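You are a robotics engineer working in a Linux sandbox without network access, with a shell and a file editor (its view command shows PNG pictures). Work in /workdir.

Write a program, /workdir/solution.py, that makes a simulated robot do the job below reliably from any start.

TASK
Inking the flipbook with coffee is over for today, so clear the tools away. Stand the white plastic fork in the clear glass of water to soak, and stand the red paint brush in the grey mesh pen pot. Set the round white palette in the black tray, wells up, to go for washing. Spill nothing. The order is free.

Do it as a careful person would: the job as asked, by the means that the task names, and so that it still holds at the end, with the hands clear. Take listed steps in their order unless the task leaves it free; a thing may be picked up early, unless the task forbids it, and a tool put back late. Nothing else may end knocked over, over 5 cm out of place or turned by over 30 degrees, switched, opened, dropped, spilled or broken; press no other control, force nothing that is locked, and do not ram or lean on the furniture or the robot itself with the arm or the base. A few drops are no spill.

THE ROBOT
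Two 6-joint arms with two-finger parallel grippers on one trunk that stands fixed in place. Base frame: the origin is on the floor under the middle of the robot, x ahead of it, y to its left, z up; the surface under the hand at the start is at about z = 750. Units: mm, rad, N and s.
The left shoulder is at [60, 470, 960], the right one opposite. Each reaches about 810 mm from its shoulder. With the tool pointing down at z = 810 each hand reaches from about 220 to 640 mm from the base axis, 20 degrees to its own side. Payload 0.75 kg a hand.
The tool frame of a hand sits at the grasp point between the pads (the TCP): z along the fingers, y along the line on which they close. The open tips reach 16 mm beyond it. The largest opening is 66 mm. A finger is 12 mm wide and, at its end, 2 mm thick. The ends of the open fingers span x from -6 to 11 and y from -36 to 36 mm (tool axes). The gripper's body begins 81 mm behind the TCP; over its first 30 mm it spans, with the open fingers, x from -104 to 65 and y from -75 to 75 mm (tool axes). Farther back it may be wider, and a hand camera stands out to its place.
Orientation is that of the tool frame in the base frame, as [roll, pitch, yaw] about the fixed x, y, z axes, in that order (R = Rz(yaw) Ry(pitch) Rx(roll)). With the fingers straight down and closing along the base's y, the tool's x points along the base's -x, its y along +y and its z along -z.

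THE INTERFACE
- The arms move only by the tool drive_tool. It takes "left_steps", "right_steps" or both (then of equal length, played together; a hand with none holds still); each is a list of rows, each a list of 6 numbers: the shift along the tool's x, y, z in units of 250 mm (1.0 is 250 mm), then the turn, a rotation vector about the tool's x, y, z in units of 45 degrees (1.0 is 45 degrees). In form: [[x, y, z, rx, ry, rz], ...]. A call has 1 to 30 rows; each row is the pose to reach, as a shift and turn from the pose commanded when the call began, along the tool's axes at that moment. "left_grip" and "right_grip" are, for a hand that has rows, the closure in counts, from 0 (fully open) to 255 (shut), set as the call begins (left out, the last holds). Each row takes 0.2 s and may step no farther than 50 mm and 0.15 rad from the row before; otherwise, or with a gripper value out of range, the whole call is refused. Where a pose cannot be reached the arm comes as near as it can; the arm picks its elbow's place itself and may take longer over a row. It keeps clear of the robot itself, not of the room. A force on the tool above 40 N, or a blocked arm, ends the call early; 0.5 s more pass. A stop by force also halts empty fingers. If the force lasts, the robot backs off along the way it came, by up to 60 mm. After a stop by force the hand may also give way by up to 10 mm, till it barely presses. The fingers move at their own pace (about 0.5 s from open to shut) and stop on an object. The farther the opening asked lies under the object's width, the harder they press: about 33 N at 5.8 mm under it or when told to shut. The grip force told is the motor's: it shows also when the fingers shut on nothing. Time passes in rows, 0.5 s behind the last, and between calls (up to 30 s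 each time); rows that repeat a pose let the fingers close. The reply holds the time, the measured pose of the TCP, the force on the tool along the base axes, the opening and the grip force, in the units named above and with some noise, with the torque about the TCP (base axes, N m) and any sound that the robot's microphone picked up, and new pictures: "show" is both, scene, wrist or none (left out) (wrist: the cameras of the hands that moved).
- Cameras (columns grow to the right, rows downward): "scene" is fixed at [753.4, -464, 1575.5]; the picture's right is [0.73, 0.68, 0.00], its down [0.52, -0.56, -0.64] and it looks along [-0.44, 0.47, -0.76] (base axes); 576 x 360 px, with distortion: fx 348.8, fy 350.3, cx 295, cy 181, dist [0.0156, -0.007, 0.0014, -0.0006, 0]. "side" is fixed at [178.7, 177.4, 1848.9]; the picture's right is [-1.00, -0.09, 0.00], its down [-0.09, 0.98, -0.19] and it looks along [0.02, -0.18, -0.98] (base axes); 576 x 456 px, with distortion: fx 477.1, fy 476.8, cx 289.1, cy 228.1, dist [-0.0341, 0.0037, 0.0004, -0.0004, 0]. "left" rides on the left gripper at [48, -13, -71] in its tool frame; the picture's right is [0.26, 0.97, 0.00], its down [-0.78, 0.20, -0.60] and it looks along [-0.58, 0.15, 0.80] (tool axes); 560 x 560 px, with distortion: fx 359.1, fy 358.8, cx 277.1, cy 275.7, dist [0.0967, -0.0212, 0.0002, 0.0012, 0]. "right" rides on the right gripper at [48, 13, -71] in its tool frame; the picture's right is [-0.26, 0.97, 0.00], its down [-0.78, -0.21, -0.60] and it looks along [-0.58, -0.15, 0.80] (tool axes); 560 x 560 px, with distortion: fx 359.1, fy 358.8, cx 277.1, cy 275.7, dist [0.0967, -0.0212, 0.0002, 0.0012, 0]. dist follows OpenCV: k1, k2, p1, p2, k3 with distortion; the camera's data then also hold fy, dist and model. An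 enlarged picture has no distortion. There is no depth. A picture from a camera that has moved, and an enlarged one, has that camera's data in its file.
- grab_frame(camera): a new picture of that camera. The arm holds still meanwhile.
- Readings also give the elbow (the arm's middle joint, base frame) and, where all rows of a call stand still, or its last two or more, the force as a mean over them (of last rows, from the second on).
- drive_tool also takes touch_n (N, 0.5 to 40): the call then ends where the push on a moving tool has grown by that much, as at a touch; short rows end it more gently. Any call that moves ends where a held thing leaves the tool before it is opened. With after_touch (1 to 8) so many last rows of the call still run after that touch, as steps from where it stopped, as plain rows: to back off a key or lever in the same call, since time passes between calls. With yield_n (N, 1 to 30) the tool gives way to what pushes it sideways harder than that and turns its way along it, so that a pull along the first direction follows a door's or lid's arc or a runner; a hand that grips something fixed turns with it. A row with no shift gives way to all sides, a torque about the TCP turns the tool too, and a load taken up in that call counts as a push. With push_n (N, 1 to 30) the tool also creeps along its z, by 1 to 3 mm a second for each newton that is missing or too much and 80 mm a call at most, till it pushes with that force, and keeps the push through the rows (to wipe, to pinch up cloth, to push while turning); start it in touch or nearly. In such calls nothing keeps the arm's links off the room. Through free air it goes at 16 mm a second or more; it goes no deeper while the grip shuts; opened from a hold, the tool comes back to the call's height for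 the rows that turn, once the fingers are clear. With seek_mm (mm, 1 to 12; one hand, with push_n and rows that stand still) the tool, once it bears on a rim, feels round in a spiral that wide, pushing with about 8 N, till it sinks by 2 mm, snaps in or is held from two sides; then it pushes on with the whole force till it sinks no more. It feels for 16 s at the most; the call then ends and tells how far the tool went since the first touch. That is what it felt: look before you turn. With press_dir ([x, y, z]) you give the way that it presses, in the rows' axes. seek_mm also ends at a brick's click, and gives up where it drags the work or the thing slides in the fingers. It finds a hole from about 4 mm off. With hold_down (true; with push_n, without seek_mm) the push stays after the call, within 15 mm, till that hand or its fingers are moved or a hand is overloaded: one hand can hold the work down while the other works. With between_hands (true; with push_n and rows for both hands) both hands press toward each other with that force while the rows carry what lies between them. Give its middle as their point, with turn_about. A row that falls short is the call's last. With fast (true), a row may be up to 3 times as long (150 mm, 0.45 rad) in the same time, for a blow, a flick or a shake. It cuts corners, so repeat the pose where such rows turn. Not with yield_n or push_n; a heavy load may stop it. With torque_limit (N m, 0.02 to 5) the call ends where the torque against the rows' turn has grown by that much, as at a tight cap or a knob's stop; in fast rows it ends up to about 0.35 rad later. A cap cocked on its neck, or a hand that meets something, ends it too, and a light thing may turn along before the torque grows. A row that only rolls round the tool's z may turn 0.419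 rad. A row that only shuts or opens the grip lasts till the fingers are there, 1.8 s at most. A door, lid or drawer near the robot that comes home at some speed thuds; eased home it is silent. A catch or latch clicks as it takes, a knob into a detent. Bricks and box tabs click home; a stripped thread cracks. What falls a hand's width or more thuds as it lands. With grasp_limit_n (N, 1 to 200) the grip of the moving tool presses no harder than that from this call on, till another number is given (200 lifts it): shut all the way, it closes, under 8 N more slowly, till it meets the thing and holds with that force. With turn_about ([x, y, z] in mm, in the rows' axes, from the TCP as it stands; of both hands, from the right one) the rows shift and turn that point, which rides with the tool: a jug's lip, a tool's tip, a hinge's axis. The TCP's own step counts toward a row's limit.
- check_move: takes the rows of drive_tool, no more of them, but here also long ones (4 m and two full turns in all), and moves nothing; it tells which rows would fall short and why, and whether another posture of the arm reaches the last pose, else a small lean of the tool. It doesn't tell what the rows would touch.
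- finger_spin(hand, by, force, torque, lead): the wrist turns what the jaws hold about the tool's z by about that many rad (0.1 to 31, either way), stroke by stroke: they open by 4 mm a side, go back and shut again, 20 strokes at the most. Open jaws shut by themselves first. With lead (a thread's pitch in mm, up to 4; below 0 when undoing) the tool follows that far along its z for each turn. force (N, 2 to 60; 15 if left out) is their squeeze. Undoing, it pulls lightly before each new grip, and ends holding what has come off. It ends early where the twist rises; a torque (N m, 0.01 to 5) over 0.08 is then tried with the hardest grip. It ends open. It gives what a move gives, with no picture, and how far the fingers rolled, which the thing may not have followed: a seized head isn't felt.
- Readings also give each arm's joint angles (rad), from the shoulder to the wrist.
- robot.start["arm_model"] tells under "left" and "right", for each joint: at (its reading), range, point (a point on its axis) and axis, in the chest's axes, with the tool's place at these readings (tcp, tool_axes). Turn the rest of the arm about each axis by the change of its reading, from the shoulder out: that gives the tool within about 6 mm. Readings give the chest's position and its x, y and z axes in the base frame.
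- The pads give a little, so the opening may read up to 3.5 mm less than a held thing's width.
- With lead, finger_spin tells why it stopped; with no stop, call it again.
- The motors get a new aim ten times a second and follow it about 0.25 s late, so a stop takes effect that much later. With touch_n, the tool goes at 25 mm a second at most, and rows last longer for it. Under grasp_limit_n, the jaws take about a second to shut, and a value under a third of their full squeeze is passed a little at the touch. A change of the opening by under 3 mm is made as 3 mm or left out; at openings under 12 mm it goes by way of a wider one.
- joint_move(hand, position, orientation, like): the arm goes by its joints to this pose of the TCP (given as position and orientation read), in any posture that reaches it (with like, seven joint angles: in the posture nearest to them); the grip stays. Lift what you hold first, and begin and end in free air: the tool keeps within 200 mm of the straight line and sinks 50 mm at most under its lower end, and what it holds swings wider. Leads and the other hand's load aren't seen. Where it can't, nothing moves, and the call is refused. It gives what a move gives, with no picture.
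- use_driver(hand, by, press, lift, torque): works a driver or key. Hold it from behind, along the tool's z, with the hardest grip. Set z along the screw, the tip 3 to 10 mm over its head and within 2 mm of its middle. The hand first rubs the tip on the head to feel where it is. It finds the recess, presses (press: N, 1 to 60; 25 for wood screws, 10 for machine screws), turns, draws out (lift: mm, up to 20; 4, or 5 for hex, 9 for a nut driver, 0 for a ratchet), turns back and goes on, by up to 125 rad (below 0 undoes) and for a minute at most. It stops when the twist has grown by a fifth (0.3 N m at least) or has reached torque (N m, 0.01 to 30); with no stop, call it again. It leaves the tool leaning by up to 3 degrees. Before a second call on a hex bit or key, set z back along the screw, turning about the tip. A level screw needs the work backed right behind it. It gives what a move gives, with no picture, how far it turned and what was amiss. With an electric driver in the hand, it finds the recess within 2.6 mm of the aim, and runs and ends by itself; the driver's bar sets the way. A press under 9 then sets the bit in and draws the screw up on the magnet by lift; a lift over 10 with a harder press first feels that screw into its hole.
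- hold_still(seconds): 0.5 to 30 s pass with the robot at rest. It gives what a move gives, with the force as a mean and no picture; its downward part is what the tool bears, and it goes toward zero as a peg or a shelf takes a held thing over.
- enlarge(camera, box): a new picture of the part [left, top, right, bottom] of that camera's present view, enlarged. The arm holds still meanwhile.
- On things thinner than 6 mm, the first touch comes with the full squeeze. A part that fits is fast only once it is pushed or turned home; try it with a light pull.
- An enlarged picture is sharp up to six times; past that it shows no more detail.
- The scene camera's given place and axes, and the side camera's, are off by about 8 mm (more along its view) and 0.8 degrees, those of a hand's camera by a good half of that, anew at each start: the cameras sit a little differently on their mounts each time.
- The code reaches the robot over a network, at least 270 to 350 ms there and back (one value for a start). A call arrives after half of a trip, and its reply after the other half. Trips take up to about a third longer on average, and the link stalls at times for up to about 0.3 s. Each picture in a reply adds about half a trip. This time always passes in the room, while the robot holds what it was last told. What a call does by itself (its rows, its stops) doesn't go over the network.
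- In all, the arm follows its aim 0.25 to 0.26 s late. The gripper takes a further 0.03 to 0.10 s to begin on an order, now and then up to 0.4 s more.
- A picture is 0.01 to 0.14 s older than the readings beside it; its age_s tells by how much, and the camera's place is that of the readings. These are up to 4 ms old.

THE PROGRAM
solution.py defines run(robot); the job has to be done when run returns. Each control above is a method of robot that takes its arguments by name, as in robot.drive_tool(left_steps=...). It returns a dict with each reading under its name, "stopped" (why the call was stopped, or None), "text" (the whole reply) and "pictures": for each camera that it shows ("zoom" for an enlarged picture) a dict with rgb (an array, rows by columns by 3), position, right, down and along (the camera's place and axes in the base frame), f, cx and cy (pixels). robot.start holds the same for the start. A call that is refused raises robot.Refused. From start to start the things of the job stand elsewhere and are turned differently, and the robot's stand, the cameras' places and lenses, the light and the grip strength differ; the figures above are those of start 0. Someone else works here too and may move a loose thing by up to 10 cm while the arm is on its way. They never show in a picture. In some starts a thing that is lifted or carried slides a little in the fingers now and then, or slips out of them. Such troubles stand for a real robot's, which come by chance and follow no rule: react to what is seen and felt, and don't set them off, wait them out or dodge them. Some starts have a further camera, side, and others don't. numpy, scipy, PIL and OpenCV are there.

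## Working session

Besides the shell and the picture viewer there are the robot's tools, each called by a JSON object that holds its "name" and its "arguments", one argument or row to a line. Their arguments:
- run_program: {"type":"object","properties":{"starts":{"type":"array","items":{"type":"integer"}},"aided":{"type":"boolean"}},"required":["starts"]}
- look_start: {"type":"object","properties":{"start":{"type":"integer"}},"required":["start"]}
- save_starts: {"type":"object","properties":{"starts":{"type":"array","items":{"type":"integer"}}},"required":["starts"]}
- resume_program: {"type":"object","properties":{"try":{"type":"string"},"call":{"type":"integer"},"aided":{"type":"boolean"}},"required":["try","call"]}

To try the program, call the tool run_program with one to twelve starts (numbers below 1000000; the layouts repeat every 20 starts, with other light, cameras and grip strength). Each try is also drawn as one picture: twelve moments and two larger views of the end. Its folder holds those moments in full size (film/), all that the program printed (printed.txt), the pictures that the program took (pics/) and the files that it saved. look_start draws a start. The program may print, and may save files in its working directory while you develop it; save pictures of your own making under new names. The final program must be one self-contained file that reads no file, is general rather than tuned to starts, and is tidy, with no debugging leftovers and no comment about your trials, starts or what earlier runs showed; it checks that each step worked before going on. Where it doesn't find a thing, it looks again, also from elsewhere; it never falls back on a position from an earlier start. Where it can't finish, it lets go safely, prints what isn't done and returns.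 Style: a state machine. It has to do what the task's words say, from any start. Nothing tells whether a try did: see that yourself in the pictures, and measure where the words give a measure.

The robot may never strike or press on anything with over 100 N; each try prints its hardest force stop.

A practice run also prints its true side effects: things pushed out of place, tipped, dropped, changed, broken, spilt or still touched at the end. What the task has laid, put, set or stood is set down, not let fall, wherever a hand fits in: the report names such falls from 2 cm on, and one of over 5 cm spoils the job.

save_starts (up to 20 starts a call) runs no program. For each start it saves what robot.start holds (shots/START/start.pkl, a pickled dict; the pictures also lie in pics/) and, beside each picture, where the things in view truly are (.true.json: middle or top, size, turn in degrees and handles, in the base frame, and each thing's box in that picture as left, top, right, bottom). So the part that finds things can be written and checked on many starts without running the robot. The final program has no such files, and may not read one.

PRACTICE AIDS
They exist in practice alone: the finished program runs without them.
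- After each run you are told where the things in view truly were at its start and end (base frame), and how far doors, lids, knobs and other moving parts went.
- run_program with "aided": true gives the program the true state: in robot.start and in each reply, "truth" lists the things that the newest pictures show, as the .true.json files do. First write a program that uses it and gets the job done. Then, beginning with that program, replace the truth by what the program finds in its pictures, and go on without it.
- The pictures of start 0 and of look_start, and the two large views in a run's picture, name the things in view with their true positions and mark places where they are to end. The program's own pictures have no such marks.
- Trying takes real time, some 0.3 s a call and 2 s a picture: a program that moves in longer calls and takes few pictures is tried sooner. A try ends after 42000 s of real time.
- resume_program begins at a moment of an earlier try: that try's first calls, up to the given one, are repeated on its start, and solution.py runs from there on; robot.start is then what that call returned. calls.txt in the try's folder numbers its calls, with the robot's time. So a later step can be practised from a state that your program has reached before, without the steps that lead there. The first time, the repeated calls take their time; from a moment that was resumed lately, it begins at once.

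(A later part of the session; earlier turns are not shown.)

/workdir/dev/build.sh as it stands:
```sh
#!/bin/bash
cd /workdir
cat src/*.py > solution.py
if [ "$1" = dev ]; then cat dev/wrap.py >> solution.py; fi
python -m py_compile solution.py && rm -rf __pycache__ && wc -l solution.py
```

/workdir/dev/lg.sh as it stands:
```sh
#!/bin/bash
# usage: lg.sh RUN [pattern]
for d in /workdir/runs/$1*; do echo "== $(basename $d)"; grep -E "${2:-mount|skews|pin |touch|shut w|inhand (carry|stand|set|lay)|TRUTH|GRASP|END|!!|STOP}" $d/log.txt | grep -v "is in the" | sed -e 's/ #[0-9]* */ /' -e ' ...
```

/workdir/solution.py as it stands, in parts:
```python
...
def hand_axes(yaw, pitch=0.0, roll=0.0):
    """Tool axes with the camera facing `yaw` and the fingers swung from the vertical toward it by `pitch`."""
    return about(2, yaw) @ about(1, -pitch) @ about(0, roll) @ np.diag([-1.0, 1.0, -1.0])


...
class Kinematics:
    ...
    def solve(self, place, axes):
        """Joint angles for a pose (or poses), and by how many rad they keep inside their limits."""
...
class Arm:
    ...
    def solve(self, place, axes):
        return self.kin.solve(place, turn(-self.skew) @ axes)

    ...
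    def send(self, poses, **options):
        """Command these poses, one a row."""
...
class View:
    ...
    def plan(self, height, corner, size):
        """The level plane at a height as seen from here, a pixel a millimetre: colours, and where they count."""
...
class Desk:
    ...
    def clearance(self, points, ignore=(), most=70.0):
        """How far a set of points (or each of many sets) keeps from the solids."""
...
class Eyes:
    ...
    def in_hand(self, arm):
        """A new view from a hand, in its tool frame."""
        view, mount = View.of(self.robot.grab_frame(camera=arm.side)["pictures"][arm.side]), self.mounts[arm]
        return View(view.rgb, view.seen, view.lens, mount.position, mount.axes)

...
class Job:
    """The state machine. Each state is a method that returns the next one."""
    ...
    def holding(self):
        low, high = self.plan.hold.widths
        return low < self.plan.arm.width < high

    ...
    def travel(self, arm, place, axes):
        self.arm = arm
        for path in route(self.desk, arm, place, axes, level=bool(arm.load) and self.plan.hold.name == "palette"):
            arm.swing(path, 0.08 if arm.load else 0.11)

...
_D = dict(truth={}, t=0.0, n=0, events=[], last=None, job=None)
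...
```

{"name": "run_program", "arguments": {
  "starts": [0,4,6,7],
  "aided": true
}}

```text
start 0: the program ran to its end; ended at 504 s after 190 calls; force stops 0; side effects: none; picture: runs/015_start0/film.png
truly, at the start (base frame, mm): stained plastic fork middle [429.0, -185.0, 756.0], turned -94.0 degrees; rinsing glass middle [343.0, 46.0, 796.0], turned -55.0 degrees; paint palette middle [579.0, -25.0, 757.0], turned 91.0 degrees; card tray top [370.0, 260.0, 754.0], turned -90.0 degrees; paint brush middle [481.0, -248.0, 754.0], turned -81.0 degrees; pen pot middle [231.0, -105.0, 799.0], turned -78.0 degrees; card tray middle [370.0, 260.0, 782.0], turned -90.0 degrees; finished card middle [606.0, 237.0, 750.0], its own corners [[557.0, 313.0, 750.0], [558.0, 161.0, 750.0], [655.0, 161.0, 750.0], [653.0, 314.0, 750.0]], 100% lying open; small coffee jug middle [560.0, -210.0, 790.0], turned -65.0 degrees; paper napkin middle [470.0, -350.0, 750.0], its own corners [[393.0, -300.0, 750.0], [420.0, -427.0, 750.0], [547.0, -400.0, 751.0], [520.0, -273.0, 751.0]], 100% lying open
truly, at the end (base frame, mm): stained plastic fork middle [363.0, 47.0, 821.0], turned 20.0 degrees; rinsing glass middle [343.0, 46.0, 796.0], turned -55.0 degrees; paint palette middle [579.0, -25.0, 757.0], turned 91.0 degrees; card tray top [370.0, 260.0, 754.0], turned -90.0 degrees; paint brush middle [245.0, -107.0, 851.0], turned -31.0 degrees; pen pot middle [230.0, -106.0, 799.0], turned -78.0 degrees; small coffee jug middle [560.0, -210.0, 790.0], turned -65.0 degrees; pencil sketch card middle [736.0, 108.0, 750.0], its own corners [[684.0, 181.0, 750.0], [692.0, 29.0, 750.0], [788.0, 34.0, 750.0], [780.0, 186.0, 750.0]], 100% lying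 open; paper napkin middle [470.0, -350.0, 750.0], its own corners [[393.0, -300.0, 750.0], [420.0, -427.0, 750.0], [547.0, -400.0, 751.0], [520.0, -273.0, 751.0]], 100% lying open; key lamp switch middle [854.0, 40.0, 1055.0], turned to 8.0 degrees (shut -8.0, open 8.0); finished card middle [606.0, 237.0, 750.0], its own corners [[557.0, 313.0, 750.0], [558.0, 161.0, 750.0], [655.0, 161.0, 750.0], [653.0, 314.0, 750.0]], 100% lying open; pencil middle [350.0, 612.0, 754.0], turned -90.0 degrees; dial middle [875.0, -240.0, 798.0], turned to 0.0 degrees (shut 0.0, open 355.0); kitchen timer middle [875.0, -240.0, 767.0], turned -100.0 degrees; card tray middle [370.0, 260.0, 782.0], turned -90.0 degrees; half-inked card middle [520.0, 500.0, 759.0], its own corners [[472.0, 576.0, 759.0], [472.0, 424.0, 759.0], [568.0, 424.0, 759.0], [568.0, 576.0, 759.0]], 100% lying open
truly, parts that move: light pad power key slides from 0 (shut) to 2 (open) mm: -0 at the start, -0 to -0 on the way, -0 at the end; desk fan vanes turns from 0 (shut) to 180 (open) degrees: 0 at the start, 0 to 0 on the way, 0 at the end; desk fan speed dial turns from 0 (shut) to 120 (open) degrees: 0 at the start, 0 to 0 on the way, 0 at the end; key lamp switch turns from -8 (shut) to 8 (open) degrees: 8 at the start, 8 to 8 on the way, 8 at the end; dial turns from 0 (shut) to 355 (open) degrees: 0 at the start, 0 to 0 on the way, 0 at the end
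Traceback (most recent call last):
  File "solution.py", line 1494, in run
    try: j.run()
         ~~~~~^^
  File "solution.py", line 1074, in run
    state = state()
  File "solution.py", line 1442, in <lambda>
    setattr(cls, name, functools.wraps(old)(lambda *a, **k: f(old, *a, **k)))
                                                            ~^^^^^^^^^^^^^^
  File "solution.py", line 1452, in _
    return old(j)
  File "solution.py", line 1269, in review
    self.done = {name for name in sorted(self.done) if name == self.plan.hold.name or self.in_place(name)}
                                                               ^^^^^^^^^^^^^^^^^^^
AttributeError: 'NoneType' object has no attribute 'name'

start 4: the program ran to its end; ended at 569 s after 213 calls; force stops 0; side effects: none; picture: runs/015_start4/film.png
truly, at the start (base frame, mm): stained plastic fork middle [430.0, -126.0, 756.0], turned -90.0 degrees; rinsing glass middle [327.0, -38.0, 796.0], turned 36.0 degrees; paint palette middle [553.0, -57.0, 757.0], turned -77.0 degrees; card tray top [370.0, 210.0, 754.0], turned -90.0 degrees; paint brush middle [470.0, -263.0, 753.0], turned -90.0 degrees; pen pot middle [261.0, -216.0, 799.0], turned 118.0 degrees; card tray middle [370.0, 210.0, 782.0], turned -90.0 degrees; small coffee jug middle [560.0, -260.0, 790.0], turned -65.0 degrees; paper napkin middle [470.0, -400.0, 750.0], its own corners [[393.0, -350.0, 750.0], [420.0, -477.0, 750.0], [547.0, -450.0, 751.0], [520.0, -323.0, 751.0]], 100% lying open; finished card middle [606.0, 187.0, 750.0], its own corners [[557.0, 263.0, 750.0], [558.0, 111.0, 750.0], [655.0, 111.0, 750.0], [653.0, 264.0, 750.0]], 100% lying open
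truly, at the end (base frame, mm): stained plastic fork middle [345.0, -40.0, 820.0], turned -2.0 degrees; rinsing glass middle [327.0, -38.0, 796.0], turned 36.0 degrees; paint palette middle [553.0, -57.0, 757.0], turned -77.0 degrees; card tray top [370.0, 210.0, 754.0], turned -90.0 degrees; paint brush middle [242.0, -213.0, 830.0], turned -12.0 degrees; pen pot middle [261.0, -216.0, 799.0], turned 118.0 degrees; small coffee jug middle [560.0, -260.0, 790.0], turned -65.0 degrees; pencil sketch card middle [736.0, 58.0, 750.0], its own corners [[684.0, 131.0, 750.0], [692.0, -21.0, 750.0], [788.0, -16.0, 750.0], [780.0, 136.0, 750.0]], 100% lying open; finished card middle [606.0, 187.0, 750.0], its own corners [[557.0, 263.0, 750.0], [558.0, 111.0, 750.0], [655.0, 111.0, 750.0], [653.0, 264.0, 750.0]], 100% lying open; card tray middle [370.0, 210.0, 782.0], turned -90.0 degrees; pencil middle [350.0, 562.0, 754.0], turned -90.0 degrees; paper napkin middle [470.0, -400.0, 750.0], its own corners [[393.0, -350.0, 750.0], [420.0, -477.0, 750.0], [547.0, -450.0, 751.0], [520.0, -323.0, 751.0]], 100% lying open; key lamp switch middle [854.0, -10.0, 1055.0], turned to 8.0 degrees (shut -8.0, open 8.0); pencil sketch card middle [722.0, 225.0, 750.0], its own corners [[677.0, 303.0, 750.0], [671.0, 150.0, 750.0], [768.0, 147.0, 750.0], [773.0, 299.0, 750.0]], 100% lying open; half-inked card middle [520.0, 450.0, 759.0], its own corners [[472.0, 526.0, 759.0], [472.0, 374.0, 759.0], [568.0, 374.0, 759.0], [568.0, 526.0, 759.0]], 100% lying open; light pad middle [525.0, 470.0, 754.0], turned -90.0 degrees
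truly, parts that move: light pad power key slides from 0 (shut) to 2 (open) mm: -0 at the start, -0 to -0 on the way, -0 at the end; desk fan vanes turns from 0 (shut) to 180 (open) degrees: 0 at the start, 0 to 0 on the way, 0 at the end; desk fan speed dial turns from 0 (shut) to 120 (open) degrees: 0 at the start, 0 to 0 on the way, 0 at the end; key lamp switch turns from -8 (shut) to 8 (open) degrees: 8 at the start, 8 to 8 on the way, 8 at the end; dial turns from 0 (shut) to 355 (open) degrees: 0 at the start, 0 to 0 on the way, 0 at the end
In 'approach': the fork is not under the hand.
In 'carry_stick': the right arm stopped: stopped in row 1 (right hand): the held thing left the tool; the commanded pose is now the measured one.
Traceback (most recent call last):
  File "solution.py", line 1494, in run
    try: j.run()
         ~~~~~^^
  File "solution.py", line 1074, in run
    state = state()
  File "solution.py", line 1442, in <lambda>
    setattr(cls, name, functools.wraps(old)(lambda *a, **k: f(old, *a, **k)))
                                                            ~^^^^^^^^^^^^^^
  File "solution.py", line 1452, in _
    return old(j)
  File "solution.py", line 1269, in review
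    self.done = {name for name in sorted(self.done) if name == self.plan.hold.name or self.in_place(name)}
                                                               ^^^^^^^^^^^^^^^^^^^
AttributeError: 'NoneType' object has no attribute 'name'

start 6: the program ran to its end; ended at 681 s after 260 calls; force stops 1, the hardest at 40 N; side effects: none; picture: runs/015_start6/film.png
truly, at the start (base frame, mm): stained plastic fork middle [505.0, 40.0, 756.0], turned -86.0 degrees; rinsing glass middle [234.0, 107.0, 796.0], turned 107.0 degrees; paint palette middle [634.0, 79.0, 757.0], turned -82.0 degrees; card tray top [420.0, 310.0, 754.0], turned -90.0 degrees; paint brush middle [453.0, -104.0, 753.0], turned -102.0 degrees; pen pot middle [238.0, -35.0, 799.0], turned -170.0 degrees; card tray middle [420.0, 310.0, 782.0], turned -90.0 degrees; small coffee jug middle [610.0, -160.0, 790.0], turned -65.0 degrees; paper napkin middle [520.0, -300.0, 750.0], its own corners [[443.0, -250.0, 750.0], [470.0, -377.0, 750.0], [597.0, -350.0, 751.0], [570.0, -223.0, 751.0]], 100% lying open; finished card middle [656.0, 287.0, 750.0], its own corners [[607.0, 363.0, 750.0], [608.0, 211.0, 750.0], [705.0, 211.0, 750.0], [703.0, 364.0, 750.0]], 100% lying open; half-inked card middle [570.0, 550.0, 759.0], its own corners [[522.0, 626.0, 759.0], [522.0, 474.0, 759.0], [618.0, 474.0, 759.0], [618.0, 626.0, 759.0]], 100% lying open; light pad power key middle [653.0, 467.0, 759.0], slid to -0.0 (shut 0.0, open 2.0); light pad middle [575.0, 570.0, 754.0], turned -90.0 degrees; pencil middle [400.0, 662.0, 754.0], turned -90.0 degrees
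truly, at the end (base frame, mm): stained plastic fork middle [245.0, 122.0, 821.0], turned 41.0 degrees; rinsing glass middle [234.0, 107.0, 796.0], turned 107.0 degrees; paint palette middle [481.0, 312.0, 761.0], turned -93.0 degrees; card tray top [420.0, 310.0, 754.0], turned -90.0 degrees; paint brush middle [251.0, -49.0, 830.0], turned 135.0 degrees; pen pot middle [238.0, -35.0, 799.0], turned -170.0 degrees; card tray middle [420.0, 310.0, 783.0], turned -90.0 degrees; pencil middle [400.0, 662.0, 754.0], turned -90.0 degrees
truly, parts that move: light pad power key slides from 0 (shut) to 2 (open) mm: -0 at the start, -0 to -0 on the way, -0 at the end; desk fan vanes turns from 0 (shut) to 180 (open) degrees: 0 at the start, 0 to 0 on the way, 0 at the end; key lamp switch turns from -8 (shut) to 8 (open) degrees: 8 at the start, 8 to 8 on the way, 8 at the end; dial turns from 0 (shut) to 355 (open) degrees: 0 at the start, 0 to 0 on the way, 0 at the end; desk fan speed dial turns from 0 (shut) to 120 (open) degrees: 0 at the start, 0 to 0 on the way, 0 at the end
In 'approach': the right arm stopped: stopped in row 5 (right hand): the force on the tool passed its limit at 40 N (the readings are from after the stop); the commanded pose is now the measured one.
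The fork is in the glass.
The brush is in the pot.
The palette is in the tray.

start 7: the program ran to its end; ended at 1564 s after 500 calls; force stops 0; side effects: none; picture: runs/015_start7/film.png
truly, at the start (base frame, mm): stained plastic fork middle [395.0, -7.0, 756.0], turned -95.0 degrees; rinsing glass middle [293.0, -52.0, 796.0], turned -131.0 degrees; paint palette middle [566.0, -34.0, 757.0], turned -164.0 degrees; card tray top [370.0, 260.0, 754.0], turned -90.0 degrees; paint brush middle [422.0, -270.0, 754.0], turned -83.0 degrees; pen pot middle [264.0, -168.0, 799.0], turned 80.0 degrees; card tray middle [370.0, 260.0, 782.0], turned -90.0 degrees; finished card middle [606.0, 237.0, 750.0], its own corners [[557.0, 313.0, 750.0], [558.0, 161.0, 750.0], [655.0, 162.0, 750.0], [653.0, 314.0, 750.0]], 100% lying open; small coffee jug middle [560.0, -210.0, 790.0], turned -65.0 degrees; paper napkin middle [470.0, -350.0, 750.0], its own corners [[393.0, -300.0, 750.0], [420.0, -427.0, 750.0], [547.0, -400.0, 751.0], [520.0, -273.0, 751.0]], 100% lying open
truly, at the end (base frame, mm): stained plastic fork middle [401.0, 0.0, 757.0], turned -92.0 degrees; rinsing glass middle [293.0, -52.0, 796.0], turned -131.0 degrees; paint palette middle [566.0, -34.0, 757.0], turned -164.0 degrees; card tray top [370.0, 260.0, 754.0], turned -90.0 degrees; paint brush middle [245.0, -165.0, 830.0], turned -9.0 degrees; pen pot middle [264.0, -168.0, 799.0], turned 80.0 degrees; pencil middle [350.0, 612.0, 754.0], turned -90.0 degrees; card tray middle [370.0, 260.0, 782.0], turned -90.0 degrees; paper napkin middle [470.0, -350.0, 750.0], its own corners [[393.0, -300.0, 750.0], [420.0, -427.0, 750.0], [547.0, -400.0, 751.0],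 [520.0, -273.0, 751.0]], 100% lying open; half-inked card middle [520.0, 500.0, 759.0], its own corners [[472.0, 576.0, 759.0], [472.0, 424.0, 759.0], [568.0, 424.0, 759.0], [568.0, 576.0, 759.0]], 100% lying open; light pad middle [525.0, 520.0, 754.0], turned -90.0 degrees; wrapped pack of cards middle [560.0, -490.0, 762.0], turned -10.0 degrees; eraser middle [470.0, 690.0, 755.0], turned -20.0 degrees
truly, parts that move: light pad power key slides from 0 (shut) to 2 (open) mm: -0 at the start, -0 to -0 on the way, -0 at the end; desk fan vanes turns from 0 (shut) to 180 (open) degrees: 0 at the start, 0 to 0 on the way, 0 at the end; desk fan speed dial turns from 0 (shut) to 120 (open) degrees: 0 at the start, 0 to 0 on the way, 0 at the end; dial turns from 0 (shut) to 355 (open) degrees: 0 at the start, 0 to 0 on the way, 0 at the end
In 'grasp': the fork is not between the fingers.
In 'carry_stick': the right arm stopped: stopped in row 8 (right hand): the held thing left the tool; the commanded pose is now the measured one.
Not done: the fork is not in the glass.
The brush is in the pot.
Not done: the palette is not in the tray.
```

```bash
cd /workdir && ls runs | tail -5 && dev/lg.sh 015_start0 'mount|skews|pin |touch|shut w|inhand|TRUTH|GRASP|APPROACH|END|!!|STOP|standing' && dev/lg.sh 015_start4 'mount|skews|pin |touch|shut w|inhand|TRUTH|GRASP|APPROACH|END|!!|STOP|standing'
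```

```text
014_start5
015_start0
015_start4
015_start6
015_start7
== 015_start0
 55.4 mount [-1.8 5. 0.5] 0.86
 61.3 mount [2.8 2. 0.2] 0.92
 130.9 skews {'left': ([-1. , -0.4, 1.1]), 'right': ([ 2.8, 2.7, -1. ])} misfit 0.7 [104, 107, 99] [ 2.1 -2.1]
 208.0 APPROACH fork right cost 1.1 pitch 12 twist 0  L124.0
 233.8 pin True [-17. 0.] for(-8,-10/0)
 239.3 pin True [0. 3.] for(-8,-7/1)
 239.3 GRASP fork right cost 3.7 pitch 12 twist 0  L134.0
 249.6 touch dz -2.7 xy [ 1.5 -0.2] F [ 2.9 -2. 18.1]
 252.7 shut w 12.5
 252.7 inhand shut fork [7.9 7.1 5.6] tilt 1 model 0 yaw -95.0 
 255.8 inhand carry_stick fork [6.1 7.5 6.5] tilt 1 model 0 yaw -95.0 
 278.1 inhand stand fork [ -7.3 -8.7 -10.2] tilt 65 model 65 yaw 24.0 
 315.1 standing fork [365.1 44.1 816.9] ([363.0, 47.0, 821.0], 52)
 315.1 APPROACH brush right cost 2.8 pitch 12 twist 0  L124.0
 350.3 APPROACH brush right cost 2.9 pitch 12 twist 0  L124.0
 368.7 pin True [14. 3.] bru(5,4/2)
 372.9 pin True [-2. -1.] bru(3,3/-1)
 372.9 GRASP brush right cost 2.9 pitch 12 twist 0  L124.0
 383.5 touch dz 1.6 xy [2.1 1.3] F [12.2 9.3 12.9]
 386.8 shut w 5.7
 386.8 inhand shut brush [-4.2 -3.5 -0.9] tilt 0 model 0 yaw -81.0 
 389.8 inhand carry_stick brush [-3.9 -4.6 -0.4] tilt 0 model 0 yaw -81.0 
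 411.1 inhand stand brush [ 9. 8.8 11.2] tilt 63 model 65 yaw -22.0 
 432.5 standing brush [ 248.2 -126.5 838.9] ([245.0, -107.0, 851.0], 45)
 432.5 APPROACH palette right cost 5.2 pitch 37 twist 70 relay True L
 443.4 APPROACH palette right cost 5.0 pitch -28 twist 250 relay True L
 452.8 APPROACH palette right cost 5.0 pitch -28 twist 250 relay True L
 452.8 APPROACH palette right cost 5.0 pitch -28 twist 250 relay True L
 452.8 APPROACH palette right cost 5.0 pitch -28 twist 250 relay True L
 452.8 APPROACH palette right cost 5.0 pitch -28 twist 250 relay True L
 452.8 APPROACH palette right cost 5.0 pitch -28 twist 250 relay True L
 496.4 APPROACH palette right cost 5.0 pitch -28 twist 250 relay True L
 502.0 !! Traceback (most recent call last):
 502.0 END pics 93 cpu 131
== 015_start4
 52.2 mount [ 4.2 1.5 -2.2] 0.90
 57.9 mount [ 3.5 -4. -0.5] 0.87
 115.2 skews {'left': ([-0.2, 0.6, -0.6]), 'right': ([-3.7, -2.1, 1.7])} misfit 1.1 [92, 93, 102, 95] [-0.2 -3.7]
 189.6 APPROACH brush right cost 2.0 pitch 20 twist 0  L124.0
 215.1 pin True [-7. 0.] bru(0,10/-3)
 219.2 pin True [-4. -1.] bru(-4,9/-2)
 219.2 GRASP brush right cost 2.4 pitch 28 twist 0  L124.0
 230.7 touch dz -3.3 xy [0.7 0.3] F [-6.2 -2.3 12.8]
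 233.7 shut w 5.3
 233.7 inhand shut brush [ 5.3 -9.2 3.8] tilt 0 model 0 yaw -90.0 
 236.7 inhand carry_stick brush [ 4.3 -8.2 -3. ] tilt 11 model 0 yaw -90.0 
 257.9 inhand stand brush [ -1.5 -1.3 -14.8] tilt 77 model 65 yaw -6.0 
 277.6 standing brush [ 240.9 -210. 838.6] ([242.0, -213.0, 830.0], 55)
 277.6 APPROACH fork right cost 0.7 pitch 12 twist 0  L124.0
 302.0 pin True [ 4. -1.] for(6,-2/-3)
 306.0 TRUTH fork [430.0, -126.0, 756.0] @304 -> [410.0, -192.0, 756.0] yaw -91.0 tilt 0
 308.6 pin False [0. 0.] for(26,64/-2)
 308.6 !! In 'approach': the fork is not under the hand.
 319.1 APPROACH fork right cost 0.7 pitch 12 twist 0  L124.0
 341.6 pin True [ 6. -1.] for(8,-2/-3)
 345.7 pin True [-1. -2.] for(7,-4/-3)
 345.7 GRASP fork right cost 0.6 pitch 12 twist 0  L124.0
 354.4 touch dz 2.2 xy [1.7 0.6] F [ 0.5 -1.1 14.8]
 357.5 shut w 11.5
 357.5 inhand shut fork [-7. 3.6 0.4] tilt 0 model 0 yaw -89.0 
 360.5 inhand carry_stick fork [-12. 2. -34.2] tilt 2 model 0 yaw -91.0 
 362.3 STOP stopped in row 1 (right hand): the held thing left the tool None [414.9, -242.1, 805.4] [-2.5 -0.2 -1.6] w 0.0
 362.3 !! In 'carry_stick': the right arm stopped: stopped in row 1 (right hand): the held thing left the tool.
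 372.1 APPROACH fork right cost 0.6 pitch 12 twist 0  L124.0
 391.1 pin True [ 5. -2.] for(7,-1/-3)
 396.2 pin True [-1. -2.] for(6,-3/-4)
 396.2 GRASP fork right cost 0.6 pitch 12 twist 0  L124.0
 404.7 touch dz 2.3 xy [0.2 0.1] F [-12.4 -7.9 17.8]
 407.8 shut w 11.5
 407.8 inhand shut fork [-6. 3.2 -0.1] tilt 0 model 0 yaw -91.0 
 410.9 inhand carry_stick fork [-5.8 2.8 -1.1] tilt 1 model 0 yaw -91.0 
 433.0 inhand stand fork [1.9 3.1 2.5] tilt 67 model 65 yaw -9.0 
 456.1 standing fork [337.1 -42.2 820.8] ([345.0, -40.0, 820.0], 51)
 456.1 APPROACH palette right cost 4.2 pitch -20 twist 180 relay True L
 465.1 APPROACH palette right cost 4.1 pitch -20 twist 190 relay True L
 480.9 APPROACH palette right cost 4.1 pitch -20 twist 190 relay True L
 480.9 APPROACH palette right cost 4.1 pitch -20 twist 190 relay True L
 480.9 APPROACH palette right cost 4.1 pitch -20 twist 180 relay True L
 523.6 APPROACH palette right cost 4.4 pitch -20 twist 180 relay True L
 523.6 APPROACH palette right cost 4.3 pitch -20 twist 180 relay True L
 523.6 APPROACH palette right cost 4.2 pitch -20 twist 180 relay True L
 523.6 !! Traceback (most recent call last):
 523.6 END pics 97 cpu 193
```

```bash
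cd /workdir && dev/lg.sh 015_start6; dev/lg.sh 015_start7 'mount|skews|pin |touch|shut w|inhand|TRUTH|GRASP|APPROACH|END|!!|STOP|standing' | head -70
```

```text
== 015_start6
 49.5 mount [-2.5 1.8 2.2] 0.85
 55.3 mount [-6. 0.2 7.2] 0.83
 123.5 skews {'left': ([-2.6, 2.9, 3.3]), 'right': ([-5.5, -3.1, 3.3])} misfit 2.2 [88, 94, 104, 89] [ 1.5 -6.9]
 282.7 pin True [-3. 8.] pal(-4,-5)
 287.7 pin True [1. 0.] pal(-3,-5)
 287.7 GRASP palette left cost 2.7 pitch 37 twist 300  L
 298.1 touch dz -1.2 xy [ 2.9 -1.2] F [11. -6.5 7.3]
 301.3 shut w 41.8
 304.2 inhand carry_palette palette [3.9 4.2 4.3] tilt 1 yaw -83.0 
 319.7 inhand set_down palette [4.8 0.3 9.6] tilt 4 yaw -91.0 
 341.1 touch dz -8.4 xy [ 2.5 -2. ] F [-1. 0.2 12.8]
 388.5 pin True [-3. 1.] bru(1,7/-1)
 392.7 TRUTH brush [453.0, -104.0, 753.0] @391 -> [465.0, -31.0, 753.0] yaw -102.0 tilt 1
 392.7 pin True [ 3. 25.] bru(-8,-41/-2)
 396.3 pin True [ 5. 26.] bru(-3,-15/-2)
 399.9 pin True [ 6. 25.] bru(3,10/-1)
 403.7 STOP stopped in row 5 (right hand): the force on the tool passed its limit at 40 N (the readings are from after the stop) N
 403.7 !! In 'approach': the right arm stopped: stopped in row 5 (right hand): the force on the tool passed its limit at 40 N (the
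 476.9 pin True [ 3. 14.] for(7,7/-1)
 481.0 pin True [ 0. -8.] for(7,-1/-1)
 486.9 pin True [ 1. -5.] for(8,-6/-2)
 486.9 GRASP fork right cost 3.0 pitch 28 twist 0  L134.0
 493.3 touch dz 9.1 xy [1. 0.8] F [15.6 8.3 8.7]
 496.5 shut w 12.2
 499.6 inhand carry_stick fork [-7.9 5.9 -6.8] tilt 1 model 0 yaw -86.0 
 522.7 inhand stand fork [ 0.3 4.5 -3.5] tilt 69 model 65 yaw 38.0 
 585.0 pin True [ -9. -21.] bru(-4,-26/2)
 590.7 pin True [-2. 14.] bru(-6,-12/4)
 594.0 pin True [ 2. 16.] bru(-4,4/3)
 597.6 pin True [1. 2.] bru(-3,6/3)
 597.6 GRASP brush left cost 2.5 pitch 36 twist 0  L124.0
 611.8 touch dz -6.6 xy [-0.4 -0. ] F [-21.1 20.6 15.5]
 614.9 shut w 5.4
 618.0 inhand carry_stick brush [ 1.3 -5.5 6.1] tilt 1 model 0 yaw -100.0 
 637.0 inhand stand brush [ 0. 14.6 -12.5] tilt 63 model 65 yaw 136.0 
 680.4 END pics 98 cpu 121
== 015_start7
 52.6 mount [3.2 2.2 5.2] 0.85
 58.5 mount [ 7.8 -1. -2.2] 0.91
 111.7 skews {'left': ([-2.7, 2.3, 5.6]), 'right': ([ 0.7, 1.4, -1.8])} misfit 0.8 [106, 93, 115, 100] [1.9 0.2]
 182.5 APPROACH brush right cost 1.2 pitch 12 twist 0  L124.0
 208.8 pin True [-1. -1.] bru(-1,10/-0)
 214.3 pin True [ 0. -3.] bru(-1,7/-0)
 214.3 GRASP brush right cost 1.3 pitch 20 twist 0  L124.0
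 224.3 touch dz -1.2 xy [1.9 1.1] F [-20.5 -14.8 18.4]
 227.4 shut w 5.5
 227.4 inhand shut brush [ 0.6 -8.4 1.6] tilt 1 model 0 yaw -84.0 
 230.4 inhand carry_stick brush [ 0.6 -8.4 1.1] tilt 1 model 0 yaw -84.0 
 248.5 inhand stand brush [ 5.2 -2.3 -3.6] tilt 65 model 65 yaw -11.0 
 268.5 standing brush [ 235.6 -157.8 838.9] ([245.0, -165.0, 830.0], 64)
 268.5 APPROACH palette left cost 4.0 pitch 37 twist 0  L
 290.3 APPROACH fork right cost 3.2 pitch 36 twist 8  L134.0
 337.9 pin True [-1. 3.] for(0,3/-1)
 344.5 pin True [ 0. -12.] for(0,-9/-1)
 347.8 pin True [-1. 0.] for(-1,-9/-1)
 347.8 GRASP fork right cost 3.0 pitch 36 twist 8  L134.0
 361.6 touch dz -3.8 xy [1.8 1.6] F [4.2 0.1 8.7]
 364.7 TRUTH fork [395.0, -7.0, 756.0] @363 -> [378.0, 3.0, 763.0] yaw -80.0 tilt 88
 364.7 shut w 1.8
 364.7 inhand shut fork [-6.9 19.3 9.4] tilt 88 model 0 yaw -80.0 
 364.7 !! In 'grasp': the fork is not between the fingers.
 367.1 TRUTH fork [378.0, 3.0, 763.0] @365 -> [387.0, 5.0, 756.0] yaw -84.0 tilt 175
 409.6 APPROACH fork right cost 1.4 pitch 28 twist 0  L134.0
 448.8 pin True [-2. 6.] for(-1,5/-1)
 452.8 pin True [ 1. -14.] for(0,-9/-1)
 456.1 pin True [0. 0.] for(0,-9/-1)
 456.1 GRASP fork right cost 2.2 pitch 36 twist 0  L134.0
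 468.8 touch dz -3.6 xy [2. 1.4] F [ 0.6 -0.5 11. ]
 471.9 shut w 12.5
 471.9 inhand shut fork [0.4 9.3 6.6] tilt 175 model 0 yaw -85.0 
 474.9 inhand carry_stick fork [0.2 8.4 6.6] tilt 175 model 0 yaw -85.0 
 478.2 STOP stopped in row 8 (right hand): the held thing left the tool None [393.5, -65.3, 877.1] [ 0. -0.7 1. ] w 0.0
 478.2 !! In 'carry_stick': the right arm stopped: stopped in row 8 (right hand): the held thing left the tool.
 528.5 standing fork None ([401.0, 0.0, 757.0], 126)
 552.7 standing fork None ([401.0, 0.0, 757.0], 126)
 559.6 standing fork None ([401.0, 0.0, 757.0], 126)
 573.0 APPROACH fork right cost 2.7 pitch 36 twist 8  L134.0
 641.1 standing fork None ([401.0, 0.0, 757.0], 126)
 666.9 standing fork None ([401.0, 0.0, 757.0], 126)
 690.7 standing fork None ([401.0, 0.0, 757.0], 126)
 697.9 APPROACH fork right cost 1.9 pitch 36 twist 0  L134.0
 767.8 standing fork None ([401.0, 0.0, 757.0], 126)
 791.5 standing fork None ([401.0, 0.0, 757.0], 126)
 798.4 standing fork None ([401.0, 0.0, 757.0], 126)
 825.0 APPROACH fork right cost 1.4 pitch 28 twist 0  L134.0
 897.5 standing fork None ([401.0, 0.0, 757.0], 126)
 921.1 standing fork None ([401.0, 0.0, 757.0], 126)
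 928.0 standing fork None ([401.0, 0.0, 757.0], 126)
 954.2 APPROACH fork right cost 1.4 pitch 28 twist 0  L134.0
1025.2 standing fork None ([401.0, 0.0, 757.0], 126)
1048.7 standing fork None ([401.0, 0.0, 757.0], 126)
1056.1 standing fork None ([401.0, 0.0, 757.0], 126)
1082.5 APPROACH fork right cost 1.4 pitch 28 twist 0  L134.0
1155.3 standing fork None ([401.0, 0.0, 757.0], 126)
1179.1 standing fork None ([401.0, 0.0, 757.0], 126)
1186.1 standing fork None ([401.0, 0.0, 757.0], 126)
1211.4 APPROACH fork right cost 1.4 pitch 28 twist 0  L134.0
1284.8 standing fork None ([401.0, 0.0, 757.0], 126)
1309.0 standing fork None ([401.0, 0.0, 757.0], 126)
1316.2 standing fork None ([401.0, 0.0, 757.0], 126)
1316.2 APPROACH palette right cost 5.0 pitch 37 twist 60 relay True L
1331.5 APPROACH palette left cost 4.7 pitch 37 twist 350  L
1363.0 APPROACH palette right cost 5.0 pitch 30 twist 70 relay True L
1401.1 APPROACH palette left cost 4.6 pitch 37 twist 350  L
1433.4 APPROACH palette right cost 5.0 pitch 37 twist 60 relay True L
1472.4 APPROACH palette left cost 4.6 pitch 37 twist 350  L
```

```bash
cd /workdir
dev/build.sh dev && cat >> solution.py <<'E'

_carry = Job.carry_stick
_TOUR = []
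def carry_stick(j):
    arm, hold = j.plan.arm, j.plan.hold; rng = np.random.default_rng(len(_TOUR)); n = 0
    def note():
        _TOUR.append(dict(side=arm.side, name=hold.name, q=arm.q, way=arm.way.copy(), pose=arm.read_pose, truth=_D['truth'][hold.name], now=_D['t'], skew=arm.skew, mid=hold.points.mean(0), dir=hold.way, joints=_D['last'][arm.side + '_joint angles']))
    j.eyes.in_hand(arm); note()
    while n < 70:
        place = np.array([rng.uniform(260, 600), -arm.kin.sign * rng.uniform(-60, 380), rng.uniform(860, 1060)])
        axes = hand_axes(rng.uniform(-np.pi, np.pi), np.radians(rng.uniform(-65, 38)), np.radians(rng.uniform(-25, 25)))
        q, room = arm.solve(place, axes)
        body = arm.body(q, arm.outline)
        if room > 0 and j.desk.clearance(body) > 40 and body[:, 2].min() > 800:
            n += 1; j.travel(arm, place, axes); arm.send([arm.aim] * 2); note()
            if not j.holding(): break
    pickle.dump(_TOUR, open('tour.pkl', 'wb'))
    return _carry(j)
Job.carry_stick = carry_stick
_init = Job.__init__
def __init__(j, robot):
    _init(j, robot); j.attempts['palette'] = 99
Job.__init__ = __init__
E
```

```text
1497 solution.py
```

{"name": "run_program", "arguments": {
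  "starts": [5,8,9,15],
  "aided": true
}}

```text
start 5: the program ran to its end; ended at 371 s after 141 calls; force stops 0; side effects: fork is still touched; picture: runs/016_start5/film.png
truly, at the start (base frame, mm): stained plastic fork middle [480.0, 187.0, 756.0], turned 110.0 degrees; rinsing glass middle [341.0, 173.0, 796.0], turned -121.0 degrees; paint palette middle [624.0, 172.0, 757.0], turned 82.0 degrees; card tray top [420.0, 410.0, 754.0], turned -90.0 degrees; paint brush middle [491.0, -110.0, 754.0], turned -63.0 degrees; pen pot middle [259.0, -32.0, 799.0], turned 171.0 degrees; small coffee jug middle [610.0, -60.0, 790.0], turned -65.0 degrees; card tray middle [420.0, 410.0, 782.0], turned -90.0 degrees; paper napkin middle [520.0, -200.0, 750.0], its own corners [[443.0, -150.0, 750.0], [470.0, -277.0, 750.0], [597.0, -250.0, 751.0], [570.0, -123.0, 751.0]], 100% lying open
truly, at the end (base frame, mm): stained plastic fork middle [503.0, 125.0, 788.0], turned 125.0 degrees; rinsing glass middle [341.0, 173.0, 796.0], turned -121.0 degrees; paint palette middle [624.0, 172.0, 757.0], turned 82.0 degrees; card tray top [420.0, 410.0, 754.0], turned -90.0 degrees; paint brush middle [491.0, -110.0, 754.0], turned -63.0 degrees; pen pot middle [259.0, -32.0, 799.0], turned 171.0 degrees; card tray middle [420.0, 410.0, 782.0], turned -90.0 degrees; small coffee jug middle [610.0, -60.0, 790.0], turned -65.0 degrees; finished card middle [656.0, 387.0, 750.0], its own corners [[607.0, 463.0, 750.0], [608.0, 311.0, 750.0], [705.0, 311.0, 750.0], [703.0, 464.0, 750.0]], 100% lying open; pencil sketch card middle [786.0, 258.0, 750.0], its own corners [[734.0, 331.0, 750.0], [742.0, 179.0, 750.0], [838.0, 184.0, 750.0],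 [830.0, 336.0, 750.0]], 100% lying open; paper napkin middle [520.0, -200.0, 750.0], its own corners [[443.0, -150.0, 750.0], [470.0, -277.0, 750.0], [597.0, -250.0, 751.0], [570.0, -123.0, 751.0]], 100% lying open; pencil sketch card middle [772.0, 425.0, 750.0], its own corners [[727.0, 503.0, 750.0], [721.0, 350.0, 750.0], [818.0, 347.0, 750.0], [823.0, 499.0, 750.0]], 100% lying open; mug middle [570.0, -700.0, 957.0], turned 110.0 degrees; light pad power key middle [653.0, 567.0, 759.0], slid to -0.0 (shut 0.0, open 2.0)
truly, parts that move: desk fan vanes turns from 0 (shut) to 180 (open) degrees: 0 at the start, 0 to 0 on the way, 0 at the end; desk fan speed dial turns from 0 (shut) to 120 (open) degrees: 0 at the start, 0 to 0 on the way, 0 at the end; dial turns from 0 (shut) to 355 (open) degrees: 0 at the start, 0 to 0 on the way, 0 at the end; key lamp switch turns from -8 (shut) to 8 (open) degrees: 8 at the start, 8 to 8 on the way, 8 at the end; light pad power key slides from 0 (shut) to 2 (open) mm: -0 at the start, -0 to -0 on the way, -0 at the end
In 'approach': the fork is not under the hand.
In 'grasp': the left arm stopped: stopped in row 8 (left hand): the held thing left the tool; the commanded pose is now the measured one.
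Traceback (most recent call last):
  File "solution.py", line 1494, in run
    try: j.run()
         ~~~~~^^
  File "solution.py", line 1074, in run
    state = state()
  File "solution.py", line 1505, in carry_stick
    j.eyes.in_hand(arm); note()
                         ~~~~^^
  File "solution.py", line 1504, in note
    _TOUR.append(dict(side=arm.side, name=hold.name, q=arm.q, way=arm.way.copy(), pose=arm.read_pose, truth=_D['truth'][hold.name], now=_D['t'], skew=arm.skew, mid=hold.points.mean(0), dir=hold.way, joints=_D['last'][arm.side + '_joint angles']))
                                                                                                                                                                                                              ~~~~~~~~~~^^^^^^^^^^^^^^^^^^^^^^^^^^^^
KeyError: 'left_joint angles'

start 8: the program ran to its end; ended at 219 s after 68 calls; force stops 0; side effects: fork is still touched; picture: runs/016_start8/film.png
truly, at the start (base frame, mm): stained plastic fork middle [446.0, 8.0, 756.0], turned 101.0 degrees; rinsing glass middle [295.0, 30.0, 796.0], turned -130.0 degrees; paint palette middle [579.0, 25.0, 757.0], turned 99.0 degrees; card tray top [370.0, 260.0, 754.0], turned -90.0 degrees; paint brush middle [393.0, -239.0, 753.0], turned 172.0 degrees; pen pot middle [371.0, -146.0, 799.0], turned 107.0 degrees; card tray middle [370.0, 260.0, 782.0], turned -90.0 degrees; small coffee jug middle [560.0, -210.0, 790.0], turned -65.0 degrees
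truly, at the end (base frame, mm): stained plastic fork middle [446.0, 8.0, 786.0], turned 101.0 degrees; rinsing glass middle [295.0, 30.0, 796.0], turned -130.0 degrees; paint palette middle [579.0, 25.0, 757.0], turned 99.0 degrees; card tray top [370.0, 260.0, 754.0], turned -90.0 degrees; paint brush middle [393.0, -239.0, 753.0], turned 172.0 degrees; pen pot middle [371.0, -146.0, 799.0], turned 107.0 degrees; card tray middle [370.0, 260.0, 782.0], turned -90.0 degrees; finished card middle [606.0, 237.0, 750.0], its own corners [[557.0, 313.0, 750.0], [558.0, 161.0, 750.0], [655.0, 162.0, 750.0], [653.0, 314.0, 750.0]], 100% lying open; small coffee jug middle [560.0, -210.0, 790.0], turned -65.0 degrees; pencil sketch card middle [736.0, 108.0, 750.0], its own corners [[684.0, 182.0, 750.0], [692.0, 29.0, 750.0], [788.0, 34.0, 750.0], [780.0, 187.0, 750.0]], 100% lying open; pencil sketch card middle [722.0, 275.0, 750.0], its own corners [[676.0, 353.0, 750.0], [671.0, 201.0, 750.0], [768.0, 197.0, 750.0], [773.0, 349.0, 750.0]], 100% lying open; light pad power key middle [603.0, 417.0, 759.0], slid to -0.0 (shut 0.0, open 2.0); paper napkin middle [470.0, -350.0, 750.0], its own corners [[393.0, -300.0, 750.0], [420.0, -427.0, 750.0], [547.0, -400.0, 751.0], [520.0, -273.0, 751.0]], 100% lying open; wrapped pack of cards middle [560.0, -490.0, 762.0], turned -10.0 degrees
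truly, parts that move: light pad power key slides from 0 (shut) to 2 (open) mm: -0 at the start, -0 to -0 on the way, -0 at the end; desk fan vanes turns from 0 (shut) to 180 (open) degrees: 0 at the start, 0 to 0 on the way, 0 at the end; key lamp switch turns from -8 (shut) to 8 (open) degrees: 8 at the start, 8 to 8 on the way, 8 at the end; dial turns from 0 (shut) to 355 (open) degrees: 0 at the start, 0 to 0 on the way, 0 at the end; desk fan speed dial turns from 0 (shut) to 120 (open) degrees: 0 at the start, 0 to 0 on the way, 0 at the end
Traceback (most recent call last):
  File "solution.py", line 1494, in run
    try: j.run()
         ~~~~~^^
  File "solution.py", line 1074, in run
    state = state()
  File "solution.py", line 1505, in carry_stick
    j.eyes.in_hand(arm); note()
                         ~~~~^^
  File "solution.py", line 1504, in note
    _TOUR.append(dict(side=arm.side, name=hold.name, q=arm.q, way=arm.way.copy(), pose=arm.read_pose, truth=_D['truth'][hold.name], now=_D['t'], skew=arm.skew, mid=hold.points.mean(0), dir=hold.way, joints=_D['last'][arm.side + '_joint angles']))
                                                                                                                                                                                                              ~~~~~~~~~~^^^^^^^^^^^^^^^^^^^^^^^^^^^^
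KeyError: 'left_joint angles'

start 9: the program ran to its end; ended at 275 s after 90 calls; force stops 0; side effects: fork is still touched; picture: runs/016_start9/film.png
truly, at the start (base frame, mm): stained plastic fork middle [425.0, 33.0, 756.0], turned 93.0 degrees; rinsing glass middle [333.0, 10.0, 796.0], turned -71.0 degrees; paint palette middle [549.0, 15.0, 757.0], turned 89.0 degrees; card tray top [370.0, 260.0, 754.0], turned -90.0 degrees; paint brush middle [440.0, -276.0, 754.0], turned -127.0 degrees; pen pot middle [250.0, -194.0, 799.0], turned -61.0 degrees; small coffee jug middle [560.0, -210.0, 790.0], turned -65.0 degrees; paper napkin middle [470.0, -350.0, 750.0], its own corners [[393.0, -300.0, 750.0], [420.0, -427.0, 750.0], [547.0, -400.0, 751.0], [520.0, -273.0, 751.0]], 100% lying open; card tray middle [370.0, 260.0, 782.0], turned -90.0 degrees; wrapped pack of cards middle [560.0, -490.0, 762.0], turned -10.0 degrees
truly, at the end (base frame, mm): stained plastic fork middle [426.0, 33.0, 786.0], turned 92.0 degrees; rinsing glass middle [333.0, 10.0, 796.0], turned -71.0 degrees; paint palette middle [549.0, 15.0, 757.0], turned 89.0 degrees; card tray top [370.0, 260.0, 754.0], turned -90.0 degrees; paint brush middle [440.0, -276.0, 754.0], turned -127.0 degrees; pen pot middle [250.0, -194.0, 799.0], turned -61.0 degrees; card tray middle [370.0, 260.0, 782.0], turned -90.0 degrees; finished card middle [606.0, 237.0, 750.0], its own corners [[557.0, 313.0, 750.0], [558.0, 161.0, 750.0], [655.0, 162.0, 750.0], [653.0, 314.0, 750.0]], 100% lying open; small coffee jug middle [560.0, -210.0, 790.0], turned -65.0 degrees; pencil sketch card middle [736.0, 108.0, 750.0], its own corners [[684.0, 182.0, 750.0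], [692.0, 29.0, 750.0], [788.0, 34.0, 750.0], [780.0, 187.0, 750.0]], 100% lying open; pencil sketch card middle [722.0, 275.0, 750.0], its own corners [[676.0, 353.0, 750.0], [671.0, 201.0, 750.0], [768.0, 197.0, 750.0], [773.0, 349.0, 750.0]], 100% lying open; light pad power key middle [603.0, 417.0, 759.0], slid to -0.0 (shut 0.0, open 2.0); paper napkin middle [470.0, -350.0, 750.0], its own corners [[393.0, -300.0, 750.0], [420.0, -427.0, 750.0], [547.0, -400.0, 751.0], [520.0, -273.0, 751.0]], 100% lying open; half-inked card middle [520.0, 500.0, 759.0], its own corners [[472.0, 576.0, 759.0], [472.0, 424.0, 759.0], [568.0, 424.0, 759.0], [568.0, 576.0, 759.0]], 100% lying open; wrapped pack of cards middle [560.0, -490.0, 762.0], turned -10.0 degrees
truly, parts that move: light pad power key slides from 0 (shut) to 2 (open) mm: -0 at the start, -0 to -0 on the way, -0 at the end; desk fan vanes turns from 0 (shut) to 180 (open) degrees: 0 at the start, 0 to 0 on the way, 0 at the end; dial turns from 0 (shut) to 355 (open) degrees: 0 at the start, 0 to 0 on the way, 0 at the end; desk fan speed dial turns from 0 (shut) to 120 (open) degrees: 0 at the start, 0 to 0 on the way, 0 at the end
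Traceback (most recent call last):
  File "solution.py", line 1494, in run
    try: j.run()
         ~~~~~^^
  File "solution.py", line 1074, in run
    state = state()
  File "solution.py", line 1505, in carry_stick
    j.eyes.in_hand(arm); note()
                         ~~~~^^
  File "solution.py", line 1504, in note
    _TOUR.append(dict(side=arm.side, name=hold.name, q=arm.q, way=arm.way.copy(), pose=arm.read_pose, truth=_D['truth'][hold.name], now=_D['t'], skew=arm.skew, mid=hold.points.mean(0), dir=hold.way, joints=_D['last'][arm.side + '_joint angles']))
                                                                                                                                                                                                              ~~~~~~~~~~^^^^^^^^^^^^^^^^^^^^^^^^^^^^
KeyError: 'left_joint angles'

start 15: the program ran to its end; ended at 245 s after 73 calls; force stops 0; side effects: brush red is still touched; picture: runs/016_start15/film.png
truly, at the start (base frame, mm): stained plastic fork middle [404.0, 79.0, 756.0], turned -142.0 degrees; rinsing glass middle [246.0, 89.0, 796.0], turned 102.0 degrees; paint palette middle [592.0, 65.0, 757.0], turned 81.0 degrees; card tray top [370.0, 310.0, 754.0], turned -90.0 degrees; paint brush middle [382.0, -159.0, 753.0], turned -102.0 degrees; pen pot middle [266.0, -173.0, 799.0], turned -149.0 degrees; small coffee jug middle [560.0, -160.0, 790.0], turned -65.0 degrees; card tray middle [370.0, 310.0, 782.0], turned -90.0 degrees; paper napkin middle [470.0, -300.0, 750.0], its own corners [[393.0, -250.0, 750.0], [420.0, -377.0, 750.0], [547.0, -350.0, 751.0], [520.0, -223.0, 751.0]], 100% lying open; finished card middle [606.0, 287.0, 750.0], its own corners [[557.0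, 363.0, 750.0], [558.0, 211.0, 750.0], [655.0, 211.0, 750.0], [653.0, 364.0, 750.0]], 100% lying open
truly, at the end (base frame, mm): stained plastic fork middle [404.0, 79.0, 756.0], turned -142.0 degrees; rinsing glass middle [246.0, 89.0, 796.0], turned 102.0 degrees; paint palette middle [592.0, 65.0, 757.0], turned 81.0 degrees; card tray top [370.0, 310.0, 754.0], turned -90.0 degrees; paint brush middle [383.0, -160.0, 783.0], turned -103.0 degrees; pen pot middle [266.0, -173.0, 799.0], turned -149.0 degrees; small coffee jug middle [560.0, -160.0, 790.0], turned -65.0 degrees; paper napkin middle [470.0, -300.0, 750.0], its own corners [[393.0, -250.0, 750.0], [420.0, -377.0, 750.0], [547.0, -350.0, 751.0], [520.0, -223.0, 751.0]], 100% lying open; wrapped pack of cards middle [560.0, -440.0, 762.0], turned -10.0 degrees; card tray middle [370.0, 310.0, 782.0], turned -90.0 degrees; pencil middle [350.0, 662.0, 754.0], turned -90.0 degrees; half-inked card middle [520.0, 550.0, 759.0], its own corners [[472.0, 626.0, 759.0], [472.0, 474.0, 759.0], [568.0, 474.0, 759.0], [568.0, 626.0, 759.0]], 100% lying open; desk fan speed dial middle [739.0, -383.0, 797.0], turned to 0.0 degrees (shut 0.0, open 120.0); light pad middle [525.0, 570.0, 754.0], turned -90.0 degrees; pencil sketch card middle [736.0, 158.0, 750.0], its own corners [[684.0, 231.0, 750.0], [692.0, 79.0, 750.0], [788.0, 84.0, 750.0], [780.0, 236.0, 750.0]], 100% lying open
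truly, parts that move: light pad power key slides from 0 (shut) to 2 (open) mm: -0 at the start, -0 to -0 on the way, -0 at the end; desk fan vanes turns from 0 (shut) to 180 (open) degrees: 0 at the start, 0 to 0 on the way, 0 at the end; desk fan speed dial turns from 0 (shut) to 120 (open) degrees: 0 at the start, 0 to 0 on the way, 0 at the end; key lamp switch turns from -8 (shut) to 8 (open) degrees: 8 at the start, 8 to 8 on the way, 8 at the end; dial turns from 0 (shut) to 355 (open) degrees: 0 at the start, 0 to 0 on the way, 0 at the end
Traceback (most recent call last):
  File "solution.py", line 1494, in run
    try: j.run()
         ~~~~~^^
  File "solution.py", line 1074, in run
    state = state()
  File "solution.py", line 1505, in carry_stick
    j.eyes.in_hand(arm); note()
                         ~~~~^^
  File "solution.py", line 1504, in note
    _TOUR.append(dict(side=arm.side, name=hold.name, q=arm.q, way=arm.way.copy(), pose=arm.read_pose, truth=_D['truth'][hold.name], now=_D['t'], skew=arm.skew, mid=hold.points.mean(0), dir=hold.way, joints=_D['last'][arm.side + '_joint angles']))
                                                                                                                                                                                                              ~~~~~~~~~~^^^^^^^^^^^^^^^^^^^^^^^^^^^^
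KeyError: 'right_joint angles'
```

```bash
cd /workdir && sed -i "s/, joints=_D\['last'\]\[arm.side + '_joint angles'\]//" solution.py && python -m py_compile solution.py && rm -rf __pycache__ && tail -22 solution.py | head -7 | cut -c1-260; dev/lg.sh 016_start5
```

```text
_carry = Job.carry_stick
_TOUR = []
def carry_stick(j):
    arm, hold = j.plan.arm, j.plan.hold; rng = np.random.default_rng(len(_TOUR)); n = 0
    def note():
        _TOUR.append(dict(side=arm.side, name=hold.name, q=arm.q, way=arm.way.copy(), pose=arm.read_pose, truth=_D['truth'][hold.name], now=_D['t'], skew=arm.skew, mid=hold.points.mean(0), dir=hold.way))
    j.eyes.in_hand(arm); note()
== 016_start5
 49.6 mount [ 0.2 -5. -1. ] 0.88
 55.3 mount [ 0. 1. -3.] 0.75
 118.4 skews {'left': ([-1.9, 1.4, 4.8]), 'right': ([ 2.1, 2.8, -5.6])} misfit 1.6 [105, 114, 91, 92] [0.5 1.3]
 219.4 pin True [-3. 4.] for(2,4/2)
 223.3 TRUTH fork [480.0, 187.0, 756.0] @221 -> [498.0, 125.0, 756.0] yaw 110.0 tilt 0
 224.5 pin False [0. 0.] for(-16,66/2)
 224.5 !! In 'approach': the fork is not under the hand.
 261.8 pin True [-4. -1.] for(1,3/3)
 268.0 pin True [-1. 0.] for(0,3/3)
 268.0 GRASP fork left cost 0.7 pitch 12 twist 0  L124.0
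 277.6 touch dz -1.9 xy [-0.8 -0.3] F [-12.7 7.7 13.1]
 280.6 shut w 11.2
 284.1 STOP stopped in row 8 (left hand): the held thing left the tool None [480.4, 170.2, 796.0] [ 2.2 -0.3 0.2] w 0.0
 284.1 !! In 'grasp': the left arm stopped: stopped in row 8 (left hand): the held thing left the tool.
 346.4 pin True [4. 2.] for(2,1/3)
 352.9 pin True [-4. 4.] for(-2,5/2)
 352.9 GRASP fork left cost 0.7 pitch 12 twist 0  L124.0
 364.1 touch dz -1.8 xy [0.3 0.1] F [-2.1 1.6 14.8]
 367.1 shut w 11.4
 370.1 !! Traceback (most recent call last):
 370.1 END pics 56 cpu 78
```

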